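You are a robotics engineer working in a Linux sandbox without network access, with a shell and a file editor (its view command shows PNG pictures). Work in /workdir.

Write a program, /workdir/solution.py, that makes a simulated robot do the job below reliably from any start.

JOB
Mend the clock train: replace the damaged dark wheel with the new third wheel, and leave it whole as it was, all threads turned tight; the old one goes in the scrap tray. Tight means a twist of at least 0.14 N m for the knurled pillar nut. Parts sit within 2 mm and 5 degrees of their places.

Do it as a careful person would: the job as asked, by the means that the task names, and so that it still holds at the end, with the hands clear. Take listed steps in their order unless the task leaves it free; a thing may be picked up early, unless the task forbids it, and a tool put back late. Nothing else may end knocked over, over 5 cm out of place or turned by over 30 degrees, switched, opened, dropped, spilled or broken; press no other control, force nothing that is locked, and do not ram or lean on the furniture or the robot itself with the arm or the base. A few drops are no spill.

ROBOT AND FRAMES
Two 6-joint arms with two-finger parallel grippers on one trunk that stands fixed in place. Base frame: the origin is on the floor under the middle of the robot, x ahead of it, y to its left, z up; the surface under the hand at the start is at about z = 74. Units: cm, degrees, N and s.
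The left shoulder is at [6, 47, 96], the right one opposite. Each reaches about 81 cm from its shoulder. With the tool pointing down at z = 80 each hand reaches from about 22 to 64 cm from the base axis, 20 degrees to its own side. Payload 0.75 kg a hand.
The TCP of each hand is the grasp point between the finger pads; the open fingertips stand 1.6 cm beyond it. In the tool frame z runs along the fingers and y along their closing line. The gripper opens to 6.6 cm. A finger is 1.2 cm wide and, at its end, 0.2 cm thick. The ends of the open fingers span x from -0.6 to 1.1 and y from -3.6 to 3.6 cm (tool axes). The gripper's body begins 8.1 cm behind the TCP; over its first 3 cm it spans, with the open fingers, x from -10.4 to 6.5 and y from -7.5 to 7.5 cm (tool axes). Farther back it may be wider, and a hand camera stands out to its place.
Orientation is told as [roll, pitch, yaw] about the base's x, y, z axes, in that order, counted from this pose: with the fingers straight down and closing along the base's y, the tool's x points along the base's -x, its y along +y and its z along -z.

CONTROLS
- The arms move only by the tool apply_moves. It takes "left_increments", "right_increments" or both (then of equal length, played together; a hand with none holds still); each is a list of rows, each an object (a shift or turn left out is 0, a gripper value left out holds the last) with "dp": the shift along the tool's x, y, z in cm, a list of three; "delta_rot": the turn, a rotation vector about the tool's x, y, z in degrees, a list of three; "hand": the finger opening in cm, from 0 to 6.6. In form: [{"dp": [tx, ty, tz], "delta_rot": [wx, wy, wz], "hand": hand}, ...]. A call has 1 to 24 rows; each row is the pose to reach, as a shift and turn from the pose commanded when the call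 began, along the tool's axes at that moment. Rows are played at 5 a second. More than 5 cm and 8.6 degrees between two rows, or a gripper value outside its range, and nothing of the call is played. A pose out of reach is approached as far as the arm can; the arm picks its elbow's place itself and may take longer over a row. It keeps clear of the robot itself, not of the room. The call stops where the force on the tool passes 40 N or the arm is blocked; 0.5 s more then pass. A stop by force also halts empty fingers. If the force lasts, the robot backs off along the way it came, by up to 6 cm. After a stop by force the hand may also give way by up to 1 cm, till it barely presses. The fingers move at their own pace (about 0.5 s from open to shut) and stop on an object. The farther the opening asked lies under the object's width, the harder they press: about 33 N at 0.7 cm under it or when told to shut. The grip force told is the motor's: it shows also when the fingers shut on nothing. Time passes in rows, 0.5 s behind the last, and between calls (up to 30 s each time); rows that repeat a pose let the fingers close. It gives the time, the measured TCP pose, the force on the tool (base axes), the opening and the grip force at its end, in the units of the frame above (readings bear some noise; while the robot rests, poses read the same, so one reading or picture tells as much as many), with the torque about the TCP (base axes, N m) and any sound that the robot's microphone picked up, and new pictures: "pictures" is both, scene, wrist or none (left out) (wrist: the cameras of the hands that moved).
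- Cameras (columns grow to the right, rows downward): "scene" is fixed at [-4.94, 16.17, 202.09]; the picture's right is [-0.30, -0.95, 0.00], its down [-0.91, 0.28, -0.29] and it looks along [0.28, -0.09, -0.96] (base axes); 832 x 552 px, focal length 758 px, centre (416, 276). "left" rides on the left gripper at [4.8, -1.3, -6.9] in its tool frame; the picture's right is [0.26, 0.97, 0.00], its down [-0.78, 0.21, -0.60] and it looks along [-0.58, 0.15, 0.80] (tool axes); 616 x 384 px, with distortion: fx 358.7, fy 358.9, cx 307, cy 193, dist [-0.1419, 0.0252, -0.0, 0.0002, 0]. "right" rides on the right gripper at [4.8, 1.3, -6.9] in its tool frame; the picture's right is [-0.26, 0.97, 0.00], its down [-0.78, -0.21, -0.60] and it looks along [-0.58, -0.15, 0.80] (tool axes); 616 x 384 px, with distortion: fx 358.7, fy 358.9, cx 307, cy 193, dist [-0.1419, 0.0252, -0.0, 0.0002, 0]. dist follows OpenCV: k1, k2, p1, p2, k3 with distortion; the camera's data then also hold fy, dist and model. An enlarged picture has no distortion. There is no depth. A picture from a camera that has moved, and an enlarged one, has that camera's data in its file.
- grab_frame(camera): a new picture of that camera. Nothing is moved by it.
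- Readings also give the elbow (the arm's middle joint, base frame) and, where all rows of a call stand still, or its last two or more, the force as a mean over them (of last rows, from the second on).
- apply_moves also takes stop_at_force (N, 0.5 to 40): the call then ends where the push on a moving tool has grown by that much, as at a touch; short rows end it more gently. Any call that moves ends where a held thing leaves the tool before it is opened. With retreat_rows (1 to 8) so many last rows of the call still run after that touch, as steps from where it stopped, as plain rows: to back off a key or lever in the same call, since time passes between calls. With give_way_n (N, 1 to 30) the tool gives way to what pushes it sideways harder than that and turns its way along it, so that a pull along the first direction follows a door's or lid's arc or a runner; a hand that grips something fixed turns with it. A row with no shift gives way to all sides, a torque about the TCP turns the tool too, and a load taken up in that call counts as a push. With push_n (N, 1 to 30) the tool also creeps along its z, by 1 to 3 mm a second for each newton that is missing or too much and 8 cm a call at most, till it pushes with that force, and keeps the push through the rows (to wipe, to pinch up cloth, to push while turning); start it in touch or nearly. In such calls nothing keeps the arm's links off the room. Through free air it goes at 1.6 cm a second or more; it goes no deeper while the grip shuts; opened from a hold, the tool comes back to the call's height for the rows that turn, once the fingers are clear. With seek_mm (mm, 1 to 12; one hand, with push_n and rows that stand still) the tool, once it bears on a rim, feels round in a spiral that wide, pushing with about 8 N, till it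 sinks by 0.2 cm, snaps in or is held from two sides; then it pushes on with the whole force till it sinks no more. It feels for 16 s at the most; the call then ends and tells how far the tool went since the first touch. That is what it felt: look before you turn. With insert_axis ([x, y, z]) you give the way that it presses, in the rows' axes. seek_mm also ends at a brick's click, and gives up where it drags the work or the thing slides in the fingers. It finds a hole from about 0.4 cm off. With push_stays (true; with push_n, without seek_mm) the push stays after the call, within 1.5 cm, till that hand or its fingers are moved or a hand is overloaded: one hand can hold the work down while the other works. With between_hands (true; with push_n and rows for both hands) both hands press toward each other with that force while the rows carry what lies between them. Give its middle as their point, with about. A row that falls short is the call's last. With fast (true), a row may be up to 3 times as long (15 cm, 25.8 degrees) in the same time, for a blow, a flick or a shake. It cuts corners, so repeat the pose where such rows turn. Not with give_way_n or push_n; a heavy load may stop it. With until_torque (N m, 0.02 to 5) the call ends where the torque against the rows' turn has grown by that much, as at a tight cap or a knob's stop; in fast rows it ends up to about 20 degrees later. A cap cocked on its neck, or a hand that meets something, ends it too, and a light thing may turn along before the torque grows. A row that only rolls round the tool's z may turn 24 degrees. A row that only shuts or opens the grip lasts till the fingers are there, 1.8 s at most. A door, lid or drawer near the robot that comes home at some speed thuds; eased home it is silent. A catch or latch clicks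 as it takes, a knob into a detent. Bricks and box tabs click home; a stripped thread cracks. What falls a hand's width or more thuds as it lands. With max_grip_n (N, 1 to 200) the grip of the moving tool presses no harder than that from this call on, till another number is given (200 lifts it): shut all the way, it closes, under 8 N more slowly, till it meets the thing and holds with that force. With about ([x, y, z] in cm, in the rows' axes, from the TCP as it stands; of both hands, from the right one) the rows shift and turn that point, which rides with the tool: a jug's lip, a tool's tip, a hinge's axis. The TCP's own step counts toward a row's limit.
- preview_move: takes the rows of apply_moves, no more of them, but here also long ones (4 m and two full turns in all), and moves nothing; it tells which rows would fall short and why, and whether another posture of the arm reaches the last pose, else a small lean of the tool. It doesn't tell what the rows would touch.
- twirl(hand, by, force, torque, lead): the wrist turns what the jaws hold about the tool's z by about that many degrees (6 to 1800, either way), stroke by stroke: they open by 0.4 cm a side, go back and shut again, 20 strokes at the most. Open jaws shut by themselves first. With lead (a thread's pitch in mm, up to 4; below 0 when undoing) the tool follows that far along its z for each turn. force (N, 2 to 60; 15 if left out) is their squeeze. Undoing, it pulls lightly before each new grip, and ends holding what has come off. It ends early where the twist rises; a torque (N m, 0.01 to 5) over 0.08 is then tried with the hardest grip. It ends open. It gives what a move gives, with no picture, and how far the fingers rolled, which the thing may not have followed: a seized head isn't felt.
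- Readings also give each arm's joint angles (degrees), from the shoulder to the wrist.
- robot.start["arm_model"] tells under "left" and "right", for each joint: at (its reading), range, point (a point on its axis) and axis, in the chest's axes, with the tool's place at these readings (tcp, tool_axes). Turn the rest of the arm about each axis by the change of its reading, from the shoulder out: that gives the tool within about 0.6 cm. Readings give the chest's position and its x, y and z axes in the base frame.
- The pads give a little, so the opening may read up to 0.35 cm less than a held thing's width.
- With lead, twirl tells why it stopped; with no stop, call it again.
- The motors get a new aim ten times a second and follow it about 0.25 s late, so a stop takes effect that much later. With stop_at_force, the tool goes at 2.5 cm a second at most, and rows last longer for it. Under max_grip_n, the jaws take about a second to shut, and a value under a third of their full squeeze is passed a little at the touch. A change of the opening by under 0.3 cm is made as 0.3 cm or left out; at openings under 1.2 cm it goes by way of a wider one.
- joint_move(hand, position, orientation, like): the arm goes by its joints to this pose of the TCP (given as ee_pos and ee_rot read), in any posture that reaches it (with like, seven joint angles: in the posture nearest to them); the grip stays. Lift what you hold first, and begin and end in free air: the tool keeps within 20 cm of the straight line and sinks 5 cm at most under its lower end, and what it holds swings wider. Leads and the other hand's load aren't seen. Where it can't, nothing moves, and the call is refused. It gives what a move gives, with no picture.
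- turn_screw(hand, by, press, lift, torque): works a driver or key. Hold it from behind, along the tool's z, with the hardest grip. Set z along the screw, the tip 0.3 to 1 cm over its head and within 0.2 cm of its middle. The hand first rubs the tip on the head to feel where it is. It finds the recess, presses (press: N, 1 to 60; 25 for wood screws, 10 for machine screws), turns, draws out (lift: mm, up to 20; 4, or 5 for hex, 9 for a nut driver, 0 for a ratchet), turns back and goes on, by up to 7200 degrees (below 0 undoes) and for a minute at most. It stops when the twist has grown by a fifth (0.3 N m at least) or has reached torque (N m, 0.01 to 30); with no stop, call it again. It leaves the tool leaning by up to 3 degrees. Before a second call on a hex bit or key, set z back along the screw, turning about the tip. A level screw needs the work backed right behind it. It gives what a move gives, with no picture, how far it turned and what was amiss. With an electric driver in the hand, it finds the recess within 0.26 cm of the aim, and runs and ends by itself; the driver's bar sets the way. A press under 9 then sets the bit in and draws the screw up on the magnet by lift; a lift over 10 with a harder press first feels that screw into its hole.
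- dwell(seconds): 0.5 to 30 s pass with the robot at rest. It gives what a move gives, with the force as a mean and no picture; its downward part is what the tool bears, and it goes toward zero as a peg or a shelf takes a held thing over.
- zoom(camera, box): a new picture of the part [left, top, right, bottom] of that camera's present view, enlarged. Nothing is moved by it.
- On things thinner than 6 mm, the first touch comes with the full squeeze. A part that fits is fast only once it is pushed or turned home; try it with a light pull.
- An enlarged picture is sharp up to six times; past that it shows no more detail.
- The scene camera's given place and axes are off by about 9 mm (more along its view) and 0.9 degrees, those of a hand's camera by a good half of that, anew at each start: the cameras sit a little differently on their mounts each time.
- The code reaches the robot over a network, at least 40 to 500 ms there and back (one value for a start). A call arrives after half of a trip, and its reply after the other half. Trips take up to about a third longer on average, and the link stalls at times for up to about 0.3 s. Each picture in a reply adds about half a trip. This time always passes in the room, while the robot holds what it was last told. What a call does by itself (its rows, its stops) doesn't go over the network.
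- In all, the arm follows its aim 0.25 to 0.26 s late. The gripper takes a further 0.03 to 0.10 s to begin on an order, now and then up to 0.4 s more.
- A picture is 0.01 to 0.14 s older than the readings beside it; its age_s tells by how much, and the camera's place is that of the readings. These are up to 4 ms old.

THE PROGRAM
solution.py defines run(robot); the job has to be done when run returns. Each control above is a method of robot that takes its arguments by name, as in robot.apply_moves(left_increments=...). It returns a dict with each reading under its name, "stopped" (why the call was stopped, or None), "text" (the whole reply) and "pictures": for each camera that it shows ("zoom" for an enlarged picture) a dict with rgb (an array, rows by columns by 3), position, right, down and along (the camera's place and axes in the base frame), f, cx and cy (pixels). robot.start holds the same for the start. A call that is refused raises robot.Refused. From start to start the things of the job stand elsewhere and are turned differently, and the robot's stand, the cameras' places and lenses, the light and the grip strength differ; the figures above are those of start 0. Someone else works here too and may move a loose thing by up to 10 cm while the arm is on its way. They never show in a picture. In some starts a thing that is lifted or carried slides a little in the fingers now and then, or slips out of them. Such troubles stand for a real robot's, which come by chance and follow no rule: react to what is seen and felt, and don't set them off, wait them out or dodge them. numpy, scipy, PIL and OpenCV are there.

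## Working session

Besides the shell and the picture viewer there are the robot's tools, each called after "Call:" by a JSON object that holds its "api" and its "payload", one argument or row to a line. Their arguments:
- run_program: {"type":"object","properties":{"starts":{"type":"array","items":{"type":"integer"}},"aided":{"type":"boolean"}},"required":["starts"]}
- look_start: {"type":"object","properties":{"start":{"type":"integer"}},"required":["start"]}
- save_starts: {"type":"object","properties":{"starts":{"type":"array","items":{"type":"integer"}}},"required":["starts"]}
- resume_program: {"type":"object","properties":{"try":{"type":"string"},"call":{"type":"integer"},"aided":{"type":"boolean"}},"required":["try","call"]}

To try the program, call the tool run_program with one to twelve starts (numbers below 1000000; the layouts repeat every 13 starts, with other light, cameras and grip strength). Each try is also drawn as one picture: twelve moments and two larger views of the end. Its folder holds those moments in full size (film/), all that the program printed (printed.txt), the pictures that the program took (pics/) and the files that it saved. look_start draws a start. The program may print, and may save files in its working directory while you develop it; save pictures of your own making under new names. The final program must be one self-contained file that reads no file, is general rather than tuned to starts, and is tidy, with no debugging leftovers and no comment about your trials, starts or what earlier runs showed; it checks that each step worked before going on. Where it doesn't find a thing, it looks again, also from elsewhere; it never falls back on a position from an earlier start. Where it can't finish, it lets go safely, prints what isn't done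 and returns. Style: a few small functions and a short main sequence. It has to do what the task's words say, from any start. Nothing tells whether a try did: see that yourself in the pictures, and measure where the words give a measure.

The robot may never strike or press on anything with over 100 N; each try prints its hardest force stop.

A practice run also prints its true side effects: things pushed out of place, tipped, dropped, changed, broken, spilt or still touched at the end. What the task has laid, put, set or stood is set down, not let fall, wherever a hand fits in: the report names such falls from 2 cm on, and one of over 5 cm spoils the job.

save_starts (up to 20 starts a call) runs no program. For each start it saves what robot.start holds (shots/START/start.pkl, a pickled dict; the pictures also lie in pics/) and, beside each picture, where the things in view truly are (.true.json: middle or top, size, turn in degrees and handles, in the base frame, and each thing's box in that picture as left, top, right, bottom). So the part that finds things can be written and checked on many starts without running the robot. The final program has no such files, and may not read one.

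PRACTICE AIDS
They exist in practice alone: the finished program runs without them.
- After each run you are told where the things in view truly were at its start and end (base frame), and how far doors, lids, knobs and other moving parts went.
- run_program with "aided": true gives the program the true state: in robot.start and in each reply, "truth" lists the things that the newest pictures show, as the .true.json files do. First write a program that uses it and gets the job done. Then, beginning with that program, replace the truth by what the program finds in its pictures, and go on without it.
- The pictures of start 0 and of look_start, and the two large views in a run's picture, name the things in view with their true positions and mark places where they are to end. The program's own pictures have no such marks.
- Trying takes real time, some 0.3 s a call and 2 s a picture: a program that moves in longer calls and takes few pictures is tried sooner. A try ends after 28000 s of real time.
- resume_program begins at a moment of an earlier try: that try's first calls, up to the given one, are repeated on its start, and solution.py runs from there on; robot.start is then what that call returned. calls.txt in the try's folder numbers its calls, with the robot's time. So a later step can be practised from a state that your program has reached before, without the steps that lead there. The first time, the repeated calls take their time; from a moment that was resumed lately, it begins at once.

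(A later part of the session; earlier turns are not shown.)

```bash
cd /workdir; wc -l src/*.py; ls keep | tail -20
```

```text
   110 src/10_geom.py
   318 src/20_vision.py
   120 src/30_shapes.py
   355 src/40_hand.py
   348 src/50_bench.py
   230 src/60_workshop.py
   156 src/70_plan.py
   443 src/80_steps.py
    85 src/90_main.py
  2165 total
final_053.py
src_053
```

```bash
cd /workdir; cat src/10_geom.py src/40_hand.py
```

```text
"""Mends the clock train: changes the damaged third wheel for the new one.

Both pillar nuts, the bridge and the escape wheel, which overlaps the third wheel, are laid on the mat. The
damaged wheel goes into the scrap tray, the new one into its place, and the rest is put back in reverse order.

Units are cm, degrees and N. Poses are 4 x 4 matrices. The hands find their true place by fitting the
outlines of the movement, of their own fingers and of the part that they hold to their camera's picture.
"""
import contextlib
import copy
import functools

import cv2
import numpy as np
from scipy.spatial.transform import Rotation

UP = np.array([0., 0., 1.])
TOOL_DOWN = np.diag([-1., 1., -1.])


class Failed(Exception):
    """A step did not work."""


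class Lost(Failed):
    """A part left the fingers."""


# ---------------------------------------------------------------- geometry

def frame(rotation=np.eye(3), position=(0, 0, 0)):
    pose = np.eye(4)
    pose[:3, :3], pose[:3, 3] = rotation, position
    return pose


def turn(vector):
    return Rotation.from_rotvec(vector, degrees=True).as_matrix()


def turn_of(rotation):
    return Rotation.from_matrix(rotation).as_rotvec(degrees=True)


def inverse(pose):
    return frame(pose[:3, :3].T, -pose[:3, :3].T @ pose[:3, 3])


def carry(pose, points):
    """Where points of a frame are when it has a pose, or each of several."""
    moved = np.asarray(points, float) @ np.swapaxes(pose[..., :3, :3], -1, -2)
    return moved + (pose[:, None, :3, 3] if pose.ndim == 3 else pose[:3, 3])


def unit(vector):
    return np.asarray(vector, float) / np.linalg.norm(vector, axis=-1, keepdims=True)


def heading(degrees):
    return np.array([np.cos(np.radians(degrees)), np.sin(np.radians(degrees)), 0.])


def bearing(vector):
    return np.degrees(np.arctan2(vector[1], vector[0]))


def wrap(degrees):
    return (degrees + 180) % 360 - 180


def angle(a, b):
    return np.degrees(np.arccos(np.clip(unit(a) @ unit(b), -1, 1)))


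def shifted(pose, shift):
    return frame(pose[:3, :3], pose[:3, 3] + shift)


def nudged(pose, change):
    """The pose shifted by change[:3] and turned about its own origin by change[3:6]."""
    return frame(turn(change[3:6]) @ pose[:3, :3], pose[:3, 3] + change[:3])


def swung(pose, point, vector):
    """The pose turned about a point."""
    return frame(turn(vector), point - turn(vector) @ point) @ pose


def difference(goal, pose):
    """The change that nudges the pose to the goal."""
    return np.r_[goal[:3, 3] - pose[:3, 3], turn_of(goal[:3, :3] @ pose[:3, :3].T)]


def spun(degrees, position=(0, 0, 0)):
    return frame(turn(UP * degrees), position)


def tool_pose(position, yaw, lean, point=(0, 0, 0)):
    """A point of the tool is at the position, the closing line is level, and the fingers lean toward the yaw."""
    rotation = turn(UP * yaw) @ turn([0, -lean, 0]) @ TOOL_DOWN
    return frame(rotation, position - rotation @ point)


def yaw_of(pose):
    return bearing(pose[:3, 1]) - 90


def ramp(value, low, high):
    return np.clip((value - low) / (high - low), 0, 1)


# ---------------------------------------------------------------- the arms

MOVING_JOINTS = [0, 1, 3, 4, 5, 6]
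TRUNK_FRONT, TRUNK_TOP, LINK_RADIUS = 18.8, 86., 6.5


class Chain:
    """An arm's kinematics, from the model that the robot gives."""

    def __init__(self, start, side):
        model = start['arm_model'][side]
        chest = frame(np.array(start['chest axes']).T, start['chest position'])
        self.at, self.limits = (np.array(model[key], float)[MOVING_JOINTS] for key in ('at', 'range'))
        self.points = carry(chest, model['point'])[MOVING_JOINTS]
        self.axes = np.array([unit(chest[:3, :3] @ model['axis'][j]) for j in MOVING_JOINTS])
        self.tool = chest @ frame(Rotation.from_matrix(np.array(model['tool_axes']).T).as_matrix(), model['tcp'])
        self.shoulder = self.points[1]
        self.arm_length = sum(np.linalg.norm(self.points[b] - self.points[a]) for a, b in ((1, 2), (2, 4)))
        self.hand_length = np.linalg.norm(self.tool[:3, 3] - self.points[4])

    def skeleton(self, joints):
        """The tool's pose, and the places and axes of the joints."""
        pose, points, axes = np.eye(4), [], []
        for point, axis, rotation in zip(self.points, self.axes, turn(self.axes * (joints - self.at)[:, None])):
            points.append(carry(pose, point))
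            axes.append(pose[:3, :3] @ axis)
            pose = pose @ frame(rotation, point - rotation @ point)
        return pose @ self.tool, points, axes

    def forward(self, joints):
        """The tool's pose, and its change (as nudged takes it) for a degree of each joint."""
        pose, points, axes = self.skeleton(joints)
        return pose, np.c_[np.radians(np.cross(axes, pose[:3, 3] - points)), axes].T

    def slack(self, pose):
        """How much farther the arm could stretch toward the wrist's place."""
        wrist = pose[..., :3, 3] - self.hand_length * pose[..., :3, 2]
        return self.arm_length - np.linalg.norm(wrist - self.shoulder, axis=-1)

    def usual_joints(self, goal):
        """A first guess of the joint angles for a pose."""
        outward = bearing(goal[:3, 3] - self.hand_length * goal[:3, 2] - self.shoulder)
        sense = np.sign(self.axes[0, 2])
        return np.array([sense * outward, 25, 60, 0, 85, wrap(sense * (outward - yaw_of(goal)))])

    def solve(self, goal, joints):
        """Joint angles near the given ones that reach the goal, or None."""
        if self.slack(goal) < .02:
            return None
        joints = np.array(joints, float)
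        for _ in range(25):
            pose, slopes = self.forward(joints)
            miss = difference(goal, pose)
            if np.abs(miss).max() < 1e-3:
                joints[5] = wrap(joints[5])
                inside = np.all((joints > self.limits[:, 0] + 3) & (joints < self.limits[:, 1] - 3))
                return joints if inside else None
            step = np.linalg.solve(slopes.T @ slopes + 1e-7 * np.eye(6), slopes.T @ miss)
            joints += step * min(1, 25 / np.abs(step).max())
            joints[2] = max(joints[2], 3)
        return None


class Hand:
    """One arm with its gripper and camera.

    The readings are off, so their error is learnt from pictures of the movement: joint offsets, a shift
    of the base, and a rest that holds only near the last picture. The joints stick, so each is aimed beyond
    its goal by the lag that it has shown in that direction.
    """
    ERROR_SPREAD = np.r_[1.5, 1.5, 1.5, 3, 3, 3, 1.8, 1.8, .5, .07, .07, .07, .25, .25, .25]

    def __init__(self, robot, side):
        self.robot, self.side = robot, side
        self.chain = Chain(robot.start, side)
        self.error, self.error_doubt = np.zeros(15), np.diag(self.ERROR_SPREAD ** 2)
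        self.lag = np.array([[-.29, -1.9, -1.05, -.1, -.08, -.25], [.29, -.45, -.12, .1, .08, .25]])
        self.take(robot.start)
        self.aim = None
        self.last_sight = self.reading
        self.mount = inverse(self.reading) @ View(robot.start['pictures'][side]).pose
        self.gains = np.ones(3)
        self.home = tool_pose(self.chain.shoulder + (38, 0, 13), 0, 0)
        self.part, self.hold = None, None

    def take(self, reply):
        value = {key[len(self.side) + 1:]: item for key, item in reply.items() if key.startswith(self.side + '_')}
        self.reply = reply
        self.reading = frame(Rotation.from_euler('xyz', value['ee_rot'], degrees=True).as_matrix() @ TOOL_DOWN,
                             value['ee_pos'])
        self.gap, self.squeeze, self.force = value['finger_gap'], value['grasp_force'], np.array(value['wrist_force'])
        joints = np.array(value['joint angles'])[MOVING_JOINTS]
        finer = self.chain.solve(self.reading, joints)
        self.joints = joints if finer is None or np.abs(finer - joints).max() > 1 else finer

    def error_map(self, joints):
        return np.c_[self.chain.forward(joints)[1], np.eye(6)[:, :3], np.eye(6)]

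    @property
    def pose(self):
        """Where the tool truly is."""
        return nudged(self.reading, self.error_map(self.joints) @ self.error)

    def pose_at(self, joints):
        return nudged(self.chain.forward(joints)[0], self.error_map(joints) @ self.error)

    def clear_of_trunk(self, joints, gap):
        points = carry(self.chain.forward(joints)[0], np.vstack([finger_points(round(gap, 1)), GRIPPER_BODY]))
        return not np.any((points[:, 0] < TRUNK_FRONT) & (points[:, 2] < TRUNK_TOP))

    def hides(self, pose, eye, points):
        """The share of some points that the arm hides from an eye, with the tool at a pose."""
        joints = self.chain.skeleton(self.joints_for(pose))[1][1:] + [pose[:3, 3]]
        links = np.vstack(np.linspace(joints[:-1], joints[1:], 8)) - eye
        along = np.maximum(links @ unit(points - eye).T, 0)
        return np.mean(np.min(np.sum(links ** 2, 1)[:, None] - along ** 2, 0) < LINK_RADIUS ** 2)

    def lowest_points(self):
        """Points on the fingers and their load, in the tool's frame."""
        return np.vstack([finger_points(round(self.gap, 1))] + ([self.load.points] if self.part else []))

    @property
    def load(self):
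        """The shape of the part that is held, in the tool's frame."""
        return self.part.shape(carry(inverse(self.hold), self.mount[:3, 3]), UP).moved(self.hold)

    def joints_for(self, goal, near=None):
        """The joint readings at which the tool is truly at the goal, or None."""
        joints = self.chain.usual_joints(goal) if near is None else near
        for _ in range(3 if near is None else 2):
            if joints is not None:
                joints = self.chain.solve(nudged(goal, -self.error_map(joints) @ self.error), joints)
        return joints

    def doubt_here(self):
        """Lets the local part of the error fade with the way gone since the last picture."""
        gone = difference(self.reading, self.last_sight)
        keep = np.r_[np.ones(9), np.full(6, .9 * np.exp(-np.linalg.norm(gone / [8, 8, 8, 30, 30, 30])))]
        self.error = self.error * keep
        self.error_doubt = self.error_doubt * np.outer(keep, keep) + np.diag((1 - keep ** 2) * self.ERROR_SPREAD ** 2)
        self.last_sight = self.reading
        slopes = self.error_map(self.joints)
        return slopes @ self.error_doubt @ slopes.T

    def learn(self, change, doubt):
        """Takes in that the tool was seen at nudged(self.pose, change)."""
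        slopes = self.error_map(self.joints)
        gain = self.error_doubt @ slopes.T @ np.linalg.inv(slopes @ self.error_doubt @ slopes.T + doubt)
        self.error = self.error + gain @ change
        self.error_doubt = self.error_doubt - gain @ slopes @ self.error_doubt

    def jump(self, pose):
        """Goes to a pose as read, which makes the commanded pose known."""
        angles = Rotation.from_matrix(pose[:3, :3] @ TOOL_DOWN).as_euler('xyz', degrees=True)
        like = np.insert(self.joints, 2, 0).tolist()
        self.take(self.robot.joint_move(hand=self.side, position=pose[:3, 3].tolist(), orientation=angles.tolist(),
                                        like=like))
        self.aim = self.chain.solve(pose, self.joints)

    def stay(self):
        """Makes the commanded pose known again, as one that leaves the joints where they are."""
        self.jump(self.chain.forward(self.joints + self.lag.mean(0))[0])

    def play(self, aims, gap=None, fast=False, **options):
        """Commands a row for each set of joint angles, more where the step is long; tells whether all were played."""
        rows, start = [], self.aim
        for aim in aims:
            count = self.rows_between(start, aim, *((13, 25.4) if fast else (4.6, 8.2)))
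            rows += list(np.linspace(start, aim, count + 1)[1:])
            start = aim
        for first in range(0, len(rows), 24):
            back = inverse(self.chain.forward(self.aim)[0])
            steps = [back @ self.chain.forward(row)[0] for row in rows[first:first + 24]]
            increments = [{'dp': step[:3, 3].tolist(), 'delta_rot': turn_of(step[:3, :3]).tolist(),
                           **({} if gap is None else {'hand': float(gap)})} for step in steps]
            self.take(self.robot.apply_moves(**{self.side + '_increments': increments}, fast=fast, **options))
            self.aim, stopped = rows[first:first + 24][-1], self.reply['stopped']
            if stopped or 'push_n' in options:
                self.stay()
            if self.part and gap is None and self.gap < self.part.width - .4:
                part, self.part = self.part, None
                raise Lost(f'the {part.name} slipped out of the fingers')
            if stopped:
                return False
        return True

    def rows_between(self, start, end, shift, swing):
        """How many rows it takes from one set of joint angles to another, by at most so much a row."""
        poses = [self.chain.forward(q)[0] for q in np.linspace(start, end, int(np.abs(end - start).max() / 30) + 2)]
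        steps = np.array([difference(b, a) for a, b in zip(poses, poses[1:])])
        size = np.max(np.linalg.norm(steps.reshape(-1, 2, 3), axis=2) / [shift, swing])
        return max(1, int(np.ceil(size * len(steps) * (1 if len(steps) == 1 and size <= 1 else 1.06))))

    def aim_at(self, joints, before):
        """What to command to get from one set of joint angles to another."""
        return joints + self.lag.mean(0) + np.clip((joints - before) / .03, -1, 1) * (self.lag[1] - self.lag[0]) / 2

    def note_lag(self, before, ways):
        """Learns from the joints that were to move in free air, each up (1) or down (-1)."""
        for j in np.flatnonzero(ways):
            edge = int(ways[j] > 0)
            change = self.aim[j] - self.joints[j] - self.lag[edge, j]
            if (self.joints[j] - before[j]) * ways[j] > .1 or change * ways[j] > 0 or j > 2:
                self.lag[edge, j] += .25 * np.clip(change, -.6, .6)
                self.lag[1 - edge, j] += (.25 if j > 2 else .1) * np.clip(change, -.6, .6)

    def aims_along(self, path, least=0.):
        """What to command for a path of joint angles; a joint that moves by less than least in all is left slack."""
        return [self.aim_at(b, np.where(np.ptp(path, axis=0) > least, a, b)) for a, b in zip(path, path[1:])]

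    def follow(self, path, speed=4., free=True, **options):
        """Goes through a list of joint angles, by speed cm a row."""
        rows = [self.joints]
        for joints in path:
            count = self.rows_between(rows[-1], joints, speed, min(7.5, 4 * speed))
            rows += list(np.linspace(rows[-1], joints, count + 1)[1:])
        aims = self.aims_along(rows)
        done = self.play(aims + aims[-1:], **options)
        if free and done and np.abs(self.joints - path[-1]).max() > 3.5:
            self.stay()
            done = self.play([self.aim_at(path[-1], self.joints)] * 2)
        if free and (not done or np.abs(self.joints - path[-1]).max() > 5):
            self.stay()
            raise Failed(f'the {self.side} arm was held up on its way')
        if free:
            last_leg = path[-1] - ([rows[0]] + list(path))[-2]
            self.note_lag(rows[0], np.sign(last_leg) * (np.abs(last_leg) > .3))
        return done

    def straight(self, start, goal, joints):
        """The joint angles along the straight way between two true poses, or None."""
        way, path = difference(goal, start), [joints]
        count = int(max(np.linalg.norm(way[:3]) / 3, np.linalg.norm(way[3:]) / 8)) + 1
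        for share in np.arange(1, count + 1) / count:
            path.append(self.joints_for(nudged(start, way * share), path[-1]))
            if path[-1] is None:
                return None
        return path[1:]

    def line(self, goal, **options):
        """Goes straight to a true pose."""
        path = self.straight(self.pose, goal, self.joints)
        if path is None:
            raise Failed(f'a place is out of the {self.side} arm\'s reach')
        return self.follow(path, **options)

    def slopes_at(self, point):
        """How a point of the tool shifts, and how the tool turns, for a degree of each joint."""
        pose, slopes = self.chain.forward(self.joints)
        slopes[:3] += np.radians(np.cross(slopes[3:].T, pose[:3, :3] @ point)).T
        return slopes

    def settle(self, goal, point=FINGERTIP, across=.07, height=.12, twist=1.5, tries=5):
        """Brings a point of the tool to its place in the goal pose; the wrist takes up what the arm cannot."""
        target = carry(goal, point)
        for _ in range(tries):
            pose = self.pose
            miss = np.r_[target - carry(pose, point), difference(goal, pose)[3:]]
            if np.linalg.norm(miss[:2]) < across and abs(miss[2]) < height and np.linalg.norm(miss[3:]) < twist:
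                return True
            step = self.best_step(self.slopes_at(point), miss, np.r_[across / 3, across / 3, height, [twist / 2] * 3])
            before = self.joints
            if not self.play([self.aim_at(before + step, before)]):
                return False
            self.note_lag(before, np.sign(step))
        return False

    @staticmethod
    def best_step(slopes, miss, tolerance):
        """The joint step that best cancels a miss, leaving out the joints that would have too little to do."""
        least, used = np.array([.15, .15, .25, 0, 0, .3]), np.ones(6, bool)
        while True:
            step = np.zeros(6)
            step[used] = np.linalg.lstsq(slopes[:, used] / tolerance[:, None], miss / tolerance, rcond=None)[0]
            idle = used & (np.abs(step) < least)
            if not idle.any():
                return step
            used[np.argmax(np.where(idle, 1 - np.abs(step) / (least + 1e-9), -1))] = False

    def relax(self):
        """Stops pressing on what the tool touches."""
        self.play([self.joints + self.lag.mean(0)])

    def grip(self, gap):
        self.play([self.aim] * 2, gap)

    def seize(self, part, grasp):
        """Notes that the fingers have shut on a part, which they were to take with a grasp."""
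        slide = difference(inverse(self.pose) @ part.pose, inverse(grasp)) * [1, 0, 1, 0, 1, 0]
        self.part, self.hold = part, nudged(inverse(grasp), slide)

    def picture(self):
        view = View(self.robot.grab_frame(camera=self.side)['pictures'][self.side], self.gains)
        view.pose = self.pose @ self.mount
        return view

    def unhidden(self, view):
        """A picture of this hand less what the fingers and their load hide."""
        shape = fingers_shape(self.gap) + self.load if self.part else fingers_shape(self.gap)
        return view.without(shape.moved(self.pose))

    def find_mount(self, latest):
        """Finds how the camera sits, from the open fingers in its first and its latest picture."""
        views = [View(self.robot.start['pictures'][self.side], self.gains), latest]
        shape, given = fingers_shape(self.gap), self.mount
        trials = []
        for depth in np.arange(-1.5, 1.6, .3):
            points = carry(inverse(shifted(given, given[:3, 2] * depth)), shape.points)
            for view in views:
                slide, score = best_slide(view, shape, view.pixels(points), 64, 3)
                trials.append((score, given[:3, 2] * depth - given[:3, :2] @ slide / view.f * points[0, 2]))
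        terms = [(view, shape, lambda x: carry(inverse(nudged(given, x)), shape.points)) for view in views]
        fits = [Fit(terms, [.6] * 3 + [.35] * 3, np.r_[shift, 0, 0, 0], (16, 10, 5, 3, 3))
                for _, shift in sorted(trials, key=lambda trial: -trial[0])[:4]]
        best = max(fits, key=lambda fit: fit.support)
        if best.support > .6:
            self.mount = nudged(given, best.x)
        return best.support > .6

    def sight(self, view, shape):
        """Corrects the tool's place, and the view's, from a picture of a shape that stands in the room."""
        spread = np.sqrt(np.diag(self.doubt_here())) + [.08, .08, .08, .3, .3, .3]
        pose, seen = self.pose, self.unhidden(view)
        terms = [(seen, shape, lambda x: carry(inverse(nudged(pose, x) @ self.mount), shape.points))]
        fits = [Fit(terms, spread, reaches=(8, 5, 3, 3))]
        lost = spread[3:].max() > 1.5
        if lost or fits[0].support < .5:
            for yaw in (-7, -3.5, 0, 3.5, 7) if lost else (0,):
                turned = swung(pose, shape.points.mean(0), UP * yaw)
                pixels = seen.pixels(terms[0][2](difference(turned, pose)))
                slide, _ = best_slide(seen, shape, pixels, 130 if lost else 40, 4)
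                camera = turned @ self.mount
                swing = camera[:3, :2] @ np.degrees([slide[1], -slide[0]]) / view.f
                start = difference(swung(turned, camera[:3, 3], swing), pose)
                fits.append(Fit(terms, spread + [.2, .2, .2, .7, .7, .7], start, (20, 12, 8, 5, 3, 3)))
        fit = max(fits, key=lambda each: each.merit)
        if fit.support < (.55 if lost else .4) or fit.count < (120 if lost else 20):
            return False
        self.learn(fit.x, fit.doubt + np.diag([.01, .01, .01, .03, .03, .03]) ** 2)
        view.pose = self.pose @ self.mount
        return True

    def gauge(self, view):
        """Measures how the held part sits between the pads, if a view shows it well enough."""
        seen = self.part.seen_in(self, view, self.pose @ self.hold)
        if seen is not None:
            self.hold = inverse(self.pose) @ seen

    def feel(self, point, place):
        """Corrects the tool's place from the fingers having shut on something fixed, midway between them."""
        self.doubt_here()
        across = np.r_[self.pose[:3, 1], 0, 0, 0]
        miss = (place - carry(self.pose, point)) @ across[:3]
        self.learn(miss * across, 1e3 * (np.eye(6) - np.outer(across, across)) + .06 ** 2 * np.eye(6))
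```

```bash
cd /workdir; cat src/50_bench.py
```

```text
# ---------------------------------------------------------------- the things and the table

class Thing:
    """Something on the table: it has a shape, the rests in which it may lie, and a pose once it is found."""
    rests, pose, half_height, wobble, feet, least_edges = (np.eye(4),), None, 0, (1, 1, 8), np.zeros((1, 3)), 50
    astray = lodged = False

    def guesses(self, place):
        """For each rest, the ways in which it may lie at a place."""
        return [[spun(azimuth, (*place[:2], TABLE)) @ rest for azimuth in self.azimuths] for rest in self.rests]

    def middle(self, pose):
        return carry(pose, UP * self.half_height)

    def borne_out(self, view, pose):
        """The pose in which it lies by its marks, when its outline fits a view in the given one; or None."""
        return pose

    @property
    def bulk(self):
        """The room that it takes up."""
        return as_seen(self.shape, self.pose, self.pose[:3, 3] + UP * 50).moved(self.pose)


class Movement(Thing):
    name, azimuths = 'movement', range(0, 180, 8)

    def __init__(self):
        self.fitted = {*ARBORS, 'bridge', *PILLARS}

    def shape(self, eye, up):
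        return movement_shape(self.fitted)


class Tray(Thing):
    name, azimuths, floor = 'scrap tray', range(0, 180, 15), .4

    def shape(self, eye, up):
        return Shape([('red', slab(5.5, 6.5, .4, 0, 2.4))])

    def holds(self, place):
        return np.all(np.abs(carry(inverse(self.pose), place)[:2]) < (5, 6))

    @property
    def bulk(self):
        walls = [slab(.3, 6.5, .1, 0, 2.4) + (side * 5.2, 0, 0) for side in (-1, 1)]
        walls += [slab(5.5, .3, .1, 0, 2.4) + (0, side * 6.2, 0) for side in (-1, 1)]
        return Shape([('red', solid) for solid in walls + [slab(5.5, 6.5, .4, 0, self.floor)]]).moved(self.pose)


class Part(Thing):
    """A part of the movement, with the ways to hold it. A grasp is the tool's pose in the part's frame.

    Held at one of its leans, the part can be fitted; the other holds only serve to move it. It meets its hole
    or stud at the height entry over its seat, and is clear of all at the height lift. The fingers dig so much
    deeper than the grasp, if nothing is in their way. Where no hold fits, fingertips that stand drag_gap apart
    draw it away, at the height drag_lift.
    """
    spins = seat_spins = range(0, 360, 15)
    other_holds, twist, sidestep, dig, step_back, look_back, roll, drag_gap, drag_lift = (), 1.5, 0, 0, 5, 0, 0, 0, 0

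    def __init__(self, name, key, movement, place):
        self.name, self.key = name, key
        self.pose = self.seat = movement.pose @ frame(position=place)
        self.fitted = True

    @property
    def seated(self):
        """Its pose while it is fitted."""
        return self.seat

    def grasp(self, spin, lean, height=None):
        point = self.pad_point(lean)
        corner = (FINGERTIP + (.5, 0, 0) - point)[[0, 2]] @ heading(90 - abs(lean))[:2]
        return tool_pose(UP * (height or self.lowest_hold + corner), spin, lean, point)

    def pad_point(self, lean):
        return FINGERTIP

    def outline(self, pose):
        """The points on the table that it and the fingers round it need, when it lies in a pose."""
        return carry(spun(bearing(pose[:3, 0]), (*self.middle(pose)[:2], TABLE)), self.footprint)

    def touches(self):
        """The tool poses in which the fingertips can draw it away: on its top."""
        top = np.r_[self.middle(self.pose)[:2], self.bulk.points[:, 2].max()]
        return [tool_pose(top, yaw, lean, FINGERTIP) for lean in (0, 15, 30, 45) for yaw in range(0, 360, 30)]

    def tipping(self, grasp):
        """How it is turned from its usual rest as it is set down with a grasp."""
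        return np.eye(4)

    def blindness(self, poses):
        """How badly the camera would make the part out over its seat, from each of the tool poses."""
        return 0

    def seen_in(self, hand, view, pose):
        """Its pose, which is about the given one, as the camera of the hand that holds it shows it; or None."""
        view = view.without(fingers_shape(hand.gap).moved(hand.pose))
        return between_pads(view, self.shape, pose, hand.pose, (0, -10, 10))


class Nut(Part):
    """undone counts its turns from tight; after so many TURNS it only rests on its stud."""
    PITCH, TURNS, undone, look_back = .1, 6, 0, 18
    shape = staticmethod(nut_shape)
    width, opening, lowest_hold, half_height, least_edges = 2.16, 3.3, .27, .7, 16
    entry, lift, leans, azimuths = STUD_TOP - NUT_SEAT, 3., (0, 15, 23, 30, 37), range(0, 180, 15)
    footprint, feet = circle(1.7, 0), np.vstack([circle(.65, 0), cylinder(1.08, .3, 1.4)])
    rests = np.eye(4), frame(turn([0, 180, 0]), UP * 1.4), frame(turn([0, 90, 0]), (-.7, 0, 1.08))
    other_holds = [(way * lean, .8) for lean in (57, 72, 90, 142) for way in (-1, 1)]

    def guesses(self, place):
        upright, upside_down, on_side = super().guesses(place)
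        return [upright[:1], upside_down[:1], on_side] if self.astray else [upright[:1]]

    def borne_out(self, view, pose):
        """Where the end toward the camera is plain, it has no collar. On its side it has to stand out all round."""
        middle = carry(pose, UP * .85)
        if abs(pose[2, 2]) > .5:
            rings = middle + [circle(radius, .55) for radius in np.arange(.5, .83, .04)]
            light = sample(view.rgb.mean(2), view.project(rings))
            plain = not self.astray or np.median(np.ptp(light, axis=0)) < .125 * light.mean()
            return pose if plain == (pose[2, 2] > 0) else swung(pose, middle, pose[:3, 0] * 180)
        to_eye = view.pose[:3, 3] - middle
        toward, away = sorted((pose, swung(pose, middle, UP * 180)), key=lambda each: each[:3, 2] @ to_eye)
        face, collar = circle(.88, .3)[[4, 5, 6, 18, 19, 20]], circle(.6, .1)[[9, 10, 11, 13, 14, 15]]
        plain = view.colour(carry(toward, collar))[0] < 1.35 * view.colour(carry(toward, face))[0]
        return None if view.share(middle + circle(2, 0), 'steel') > .25 else away if plain else toward

    @property
    def seated(self):
        return shifted(self.seat, UP * self.PITCH * np.clip(self.undone, 0, self.TURNS))

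    def pad_point(self, lean):
        """Leaning pads reach past the stud, so that the knurl lies on them with all its height."""
        return FINGERTIP + ((lean / 100, 0, 0) if abs(lean) < 45 else (0, 0, -.5 if abs(lean) < 120 else -.1))

    def tipping(self, grasp):
        """Taken from its side or from below, it is set on its rim, and tips into the nearest rest by itself."""
        lean = angle(grasp[:3, 2], -UP)
        tipped = swung(np.eye(4), UP * self.half_height, (0, (lean - 36) * (lean > 45), 0))
        return shifted(tipped, -UP * carry(tipped, self.feet)[:, 2].min())

    def seen_in(self, hand, view, pose):
        """Only its top shows well, which tells the line of sight but neither the distance nor a tilt."""
        if angle(pose[:3, 2], -hand.pose[:3, 2]) > 45:
            return None
        colour = ' '.join(f'{value:.0f}' for value in view.colour(carry(pose, circle(.68, 1.4))))
        middle = carry(pose, UP * 1.4)
        top = Shape([(colour, circle(1, 1.4)), ('no ' + colour, circle(.32, 1.4))]).moved(pose)
        slide, score = best_slide(view, top, view.project(top.points), 25, 1)
        eye = view.pose[:3, 3]
        seen = eye + unit(view.ray(view.project(middle) + slide)) * np.linalg.norm(middle - eye)
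        return shifted(pose, seen - middle) if score > .2 else None


class Bridge(Part):
    width, opening, lowest_hold, half_height = 2., 3.4, .05, .2
    entry, lift, leans, azimuths = STUD_TOP - BRIDGE_SEAT, 4.5, (0, 12, 24), range(0, 360, 6)
    spins, seat_spins, twist, dig = (0, 180), (0,), .5, .4
    footprint = np.vstack([lattice((-9.7, -1, 0), (9.7, 1, 0)), lattice((-1, -1.8, 0), (1, 1.8, 0))])

    def shape(self, eye, up):
        return bridge_shape() + Shape([('no bright', circle(.17, .4, x)) for x in ARBORS.values()])

    def borne_out(self, view, pose):
        """Its long edges fit anywhere along it, so the hole of each jewel in view has to be dark."""
        holes = [carry(pose, circle(.06, .4, x)) for x in ARBORS.values()]
        return pose if all(view.share(hole, 'bright') < .5 for hole in holes) else None

    def seen_in(self, hand, view, pose):
        """Its edges are lost against the brass behind it, but its jewels always show between the fingers."""
        return between_pads(view, jewels_shape, pose, hand.pose, (0, -4, 4, -8, 8, -13, 13, -18, 18))


class Wheel(Part):
    width, opening, half_height, wobble, sidestep, step_back, least_edges = .6, 1.6, 3.3, (10, 10, 10), .2, 0, 62
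    entry, lift, leans, azimuths = PLATE_TOP - WHEEL_SEAT, 8., (27, 34, 20), range(0, 360, 10)
    roll, look_back, drag_gap, drag_lift = 12, 28, 2, 3
    other_holds = [(-27, None)] + [(way * lean, height) for way in (-1, 1) for lean, height in (
        (45, None), (60, None), (75, None), (88, 5.5), (88, 1.5), (105, 1.5), (120, 1.5))]
    footprint = np.vstack([lattice((-3, -.8, 0), (3, .8, 0)), lattice((-1, -2.5, 0), (1.8, 2.5, 0))])

    def __init__(self, name, key, movement, material='bright'):
        super().__init__(name, key, movement, (ARBORS[key], 0, WHEEL_SEAT))
        radius, low, high = DISCS[key]
        self.material, self.lowest_hold = material, high + .5
        self.studs = Shape([(None, cylinder(.35, BRIDGE_SEAT, STUD_TOP, x)) for x in PILLARS]).moved(movement.pose)
        self.feet = np.vstack([circle(.15, 0), cylinder(radius, low, high), UP * 6.6])
        self.rests = [self.lying(tilt, height) for tilt, height in (
            (np.degrees(np.arctan2(low, radius - .15)), .13), (np.degrees(np.arctan2(6.6 - high, -radius)), None),
            (30, .1), (45, .1))]

    @staticmethod
    def lying(tilt, height):
        """The wheel tipped over by so much, with its middle over the origin; on its top pivot without a height."""
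        axis = turn([0, tilt, 0])[:, 2]
        return frame(turn([0, tilt, 0]), (-3.3 * axis[0], 0, -6.6 * axis[2] if height is None else height))

    def shape(self, eye, up):
        return wheel_shape(self.key, self.material, eye)

    def pad_point(self, lean):
        """The more the arbor crosses the pads, the farther back it has to lie."""
        return FINGERTIP - UP * max(56 - abs(90 - abs(lean)), 0) / 100

    def touches(self):
        """The fingertips are astride the top of its rim."""
        (radius, low, high), axis = DISCS[self.key], self.pose[:3, 2]
        top = carry(self.pose, UP * (low + high) / 2) + (radius - .6) * unit(UP - axis * axis[2])
        return [tool_pose(top, bearing(axis) + side, lean, FINGERTIP)
                for lean in range(-45, 46, 15) for side in (-90, 90)]

    def tipping(self, grasp):
        """Held from beyond its lower end, it is set on its rim, and tips into its rest by itself."""
        radius, low, _ = DISCS[self.key]
        return swung(np.eye(4), np.array([radius, 0, low]), (0, 20 * (grasp[2, 2] > .1), 0))

    def blindness(self, poses):
        """Seen along the train, it has brass behind it."""
        return 1.5 * (poses[:, :3, 1] @ self.seat[:3, 1]) ** 4

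    def standing_pose(self, views):
        """How it leans in its hole, and how clearly the bright top of its arbor shows that; upright if unseen."""
        foot, tilts = carry(self.seat, UP * self.entry), lattice((-15, -15, 0), (15, 15, 0), .7)
        tilts = tilts[np.linalg.norm(tilts, axis=1) < 16.5]
        tops = foot + 5.4 * turn(tilts)[:, None, :, 2] + circle(.2, 0)
        gleam = np.mean([view.without(self.studs).gleam(tops + .15 * unit((view.pose[:3, 3] - foot) * [1, 1, 0]))
                         for view in views], (0, 2))
        best = np.argmax(gleam - np.linalg.norm(tilts, axis=1) / 100)
        return swung(self.seat, foot, tilts[best] * (gleam[best] > .5)), gleam[best]

    def lodged_pose(self, views, room):
        """How it lies among some points in the room, and how clearly its arbor's gleam in several views shows that.

        Random lines through the brightest points are scored, and the best are varied by less and less.
        """
        heights, random = np.arange(-.6, 7.3, .4), np.random.default_rng(0)
        steel = (np.abs(heights - self.half_height) < 3.4) & (np.abs(heights - DISCS[self.key][2]) > .3)
        points = room[np.argsort(-sum(view.gleam(room) for view in views))[:1000]].repeat(80, 0)
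        axes = unit(random.normal(size=points.shape))
        ends = points - axes * random.uniform(0, 6.6, (len(axes), 1))
        for spread in (.4, .3, .2, .15, .1, .05, 0):
            lines = ends[:, None] + axes[:, None] * heights[:, None]
            _, aside, up = carry(inverse(self.seat), ends + self.half_height * axes).T
            broadside = [1 - (axes @ unit(points[0] - view.pose[:3, 3])) ** 2 for view in views]
            scores = np.mean(np.array([view.gleam(lines) @ (2 * steel - 1) for view in views]) * broadside, 0)
            scores *= (axes[:, 2] < .94) * (np.abs(aside) < 6.5) * (up < 5.4) / steel.sum()
            best = np.argsort(-scores)[:300].repeat(30)
            ends, tops = (lines[best, k] + spread * random.normal(size=(len(best), 3)) for k in (0, -1))
            axes = unit(tops - ends)
            ends = ends - axes * heights[0]
        return frame(Rotation.align_vectors(axes[:1], [UP])[0].as_matrix(), ends[0]), scores.max()


class Bench:
    """The table as the scene camera shows it, in square cells: the mat, and how high leaflets and blocks may stand."""
    CELL, CORNER, SIZE, BLOCK = .25, np.array([0, -70]), (380, 560), 2.

    def __init__(self, view, movement):
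        self.places = np.dstack(np.mgrid[:self.SIZE[0], :self.SIZE[1]]) * self.CELL + self.CORNER
        pixels = view.project(np.dstack([self.places, np.full(self.SIZE, TABLE)]))
        colours, seen = sample(view.rgb, pixels), sample(view.valid, pixels)
        mat, paper, wood = (likeness(colours, name) * seen > .5 for name in ('mat', 'paper', 'wood'))
        offsets, away = self.places - movement[:2, 3], movement[:2, 1] * np.sign(movement[:2, 1] @ movement[:2, 3])
        self.mat = self.closed(mat, 3)
        leaflets = self.slopes(self.closed(paper & (offsets @ away > 6), 5), offsets)
        blocks = self.blocks(wood, (np.linalg.norm(offsets, axis=2) < 36) & (leaflets == 0))
        self.heights = np.maximum(leaflets, self.BLOCK * blocks)
        self.tops = self.BLOCK * self.closed(blocks, 7, cv2.MORPH_ERODE)

    @staticmethod
    def closed(mask, size, kind=cv2.MORPH_CLOSE):
        return cv2.morphologyEx(mask.astype(np.uint8), kind, np.ones((size, size), np.uint8))

    def blocks(self, wood, near):
        """The broad patches of wood on the mat."""
        inside = np.zeros(self.SIZE, np.uint8)
        paint(inside, np.argwhere(self.closed(self.mat * near, 9, cv2.MORPH_OPEN))[:, ::-1], 0, 1)
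        return cv2.morphologyEx(inside * wood, cv2.MORPH_OPEN, cv2.getStructuringElement(cv2.MORPH_ELLIPSE, (17, 17)))

    def slopes(self, paper, offsets):
        """Each large sheet of paper is taken for a leaflet that rises steeply from its edge nearest the movement."""
        heights = np.zeros(self.SIZE)
        for contour in cv2.findContours(paper, cv2.RETR_EXTERNAL, cv2.CHAIN_APPROX_SIMPLE)[0]:
            if cv2.contourArea(contour) * self.CELL ** 2 > 150:
                inside = self.closed(cv2.fillPoly(np.zeros_like(paper), [contour], 1), 41) > 0
                nearest = offsets[inside][np.linalg.norm(offsets[inside], axis=1).argmin()]
                heights[inside] = np.clip(2.9 * (offsets[inside] - nearest) @ unit(nearest), 1, 28)
        return heights

    def cells(self, points):
        return np.clip((points[..., :2] - self.CORNER) / self.CELL + .5, 0, np.array(self.SIZE) - 1).astype(int)

    def read(self, layer, points):
        cells = self.cells(points)
        return layer[cells[..., 0], cells[..., 1]]

    def widened(self, layer, by):
        return cv2.dilate(layer, np.ones((2 * round(by / self.CELL) + 1,) * 2, np.uint8))


class Relief:
    """The bench with the known shapes on it, as the gripper has to keep clear of it, with so much to spare.

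    room is how far the free mat reaches round each cell. The fingers keep over the known heights, and the
    gripper's body over the rough ones, which allow for clutter wherever there is no mat.
    """
    CLUTTER = 3.

    def __init__(self, bench, shapes, spare):
        self.bench, self.spare, tops = bench, spare, np.zeros(bench.SIZE, np.float32)
        solids = [corners for shape in shapes for _, corners in shape.solids]
        for corners in sorted(solids, key=lambda corners: corners[:, 2].max()):
            paint(tops, bench.cells(corners)[:, ::-1], 0, corners[:, 2].max() - TABLE)
        self.room = cv2.distanceTransform(bench.mat * (tops == 0), cv2.DIST_L2, 5) * bench.CELL
        tops = np.maximum(tops, bench.heights)
        tops[bench.places[..., 0] < TRUNK_FRONT - 2.5] = TRUNK_TOP - TABLE
        self.known = bench.widened(tops, .25 + spare)
        self.rough = bench.widened(np.maximum(tops, self.CLUTTER * (bench.mat == 0)), 1 + spare)

    def height_over(self, layer, points):
        return np.min(points[..., 2] - self.bench.read(layer, points), -1) - TABLE

    def clears(self, poses, gap, margin=-.1):
        """Whether the gripper keeps over what is under it, at a pose or at each of several."""
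        fingers = self.height_over(self.known, carry(poses, finger_points(round(gap, 1))))
        return np.minimum(fingers, self.height_over(self.rough, carry(poses, GRIPPER_BODY)) - .9 - self.spare) > margin

    def allows(self, hand, pose, gap, margin=-.1, bend=17):
        """Whether a hand can take a pose with its elbow and wrist bent, and clear of the things and the robot."""
        joints = hand.joints_for(pose) if self.clears(pose, gap, margin) else None
        bent = joints is not None and joints[2] > bend + 4 * self.spare and joints[4] > 12
        return bent and hand.clear_of_trunk(joints, gap)

    def workable(self, hand, pose, part, rise):
        """Whether a hand can come down on a part from so high."""
        above = shifted(pose, UP * rise)
        return self.allows(hand, pose, part.opening) and self.allows(hand, above, part.opening, bend=14)

    def passable(self, hand, start, end):
        """Whether the way between two sets of joint angles leads through free air."""
        points = np.vstack([hand.lowest_points(), GRIPPER_BODY])
        return all(self.height_over(self.rough, carry(hand.pose_at(joints), points)) > 1.2
                   and hand.clear_of_trunk(joints, hand.gap) for joints in np.linspace(start, end, 25)[1:-1])
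```

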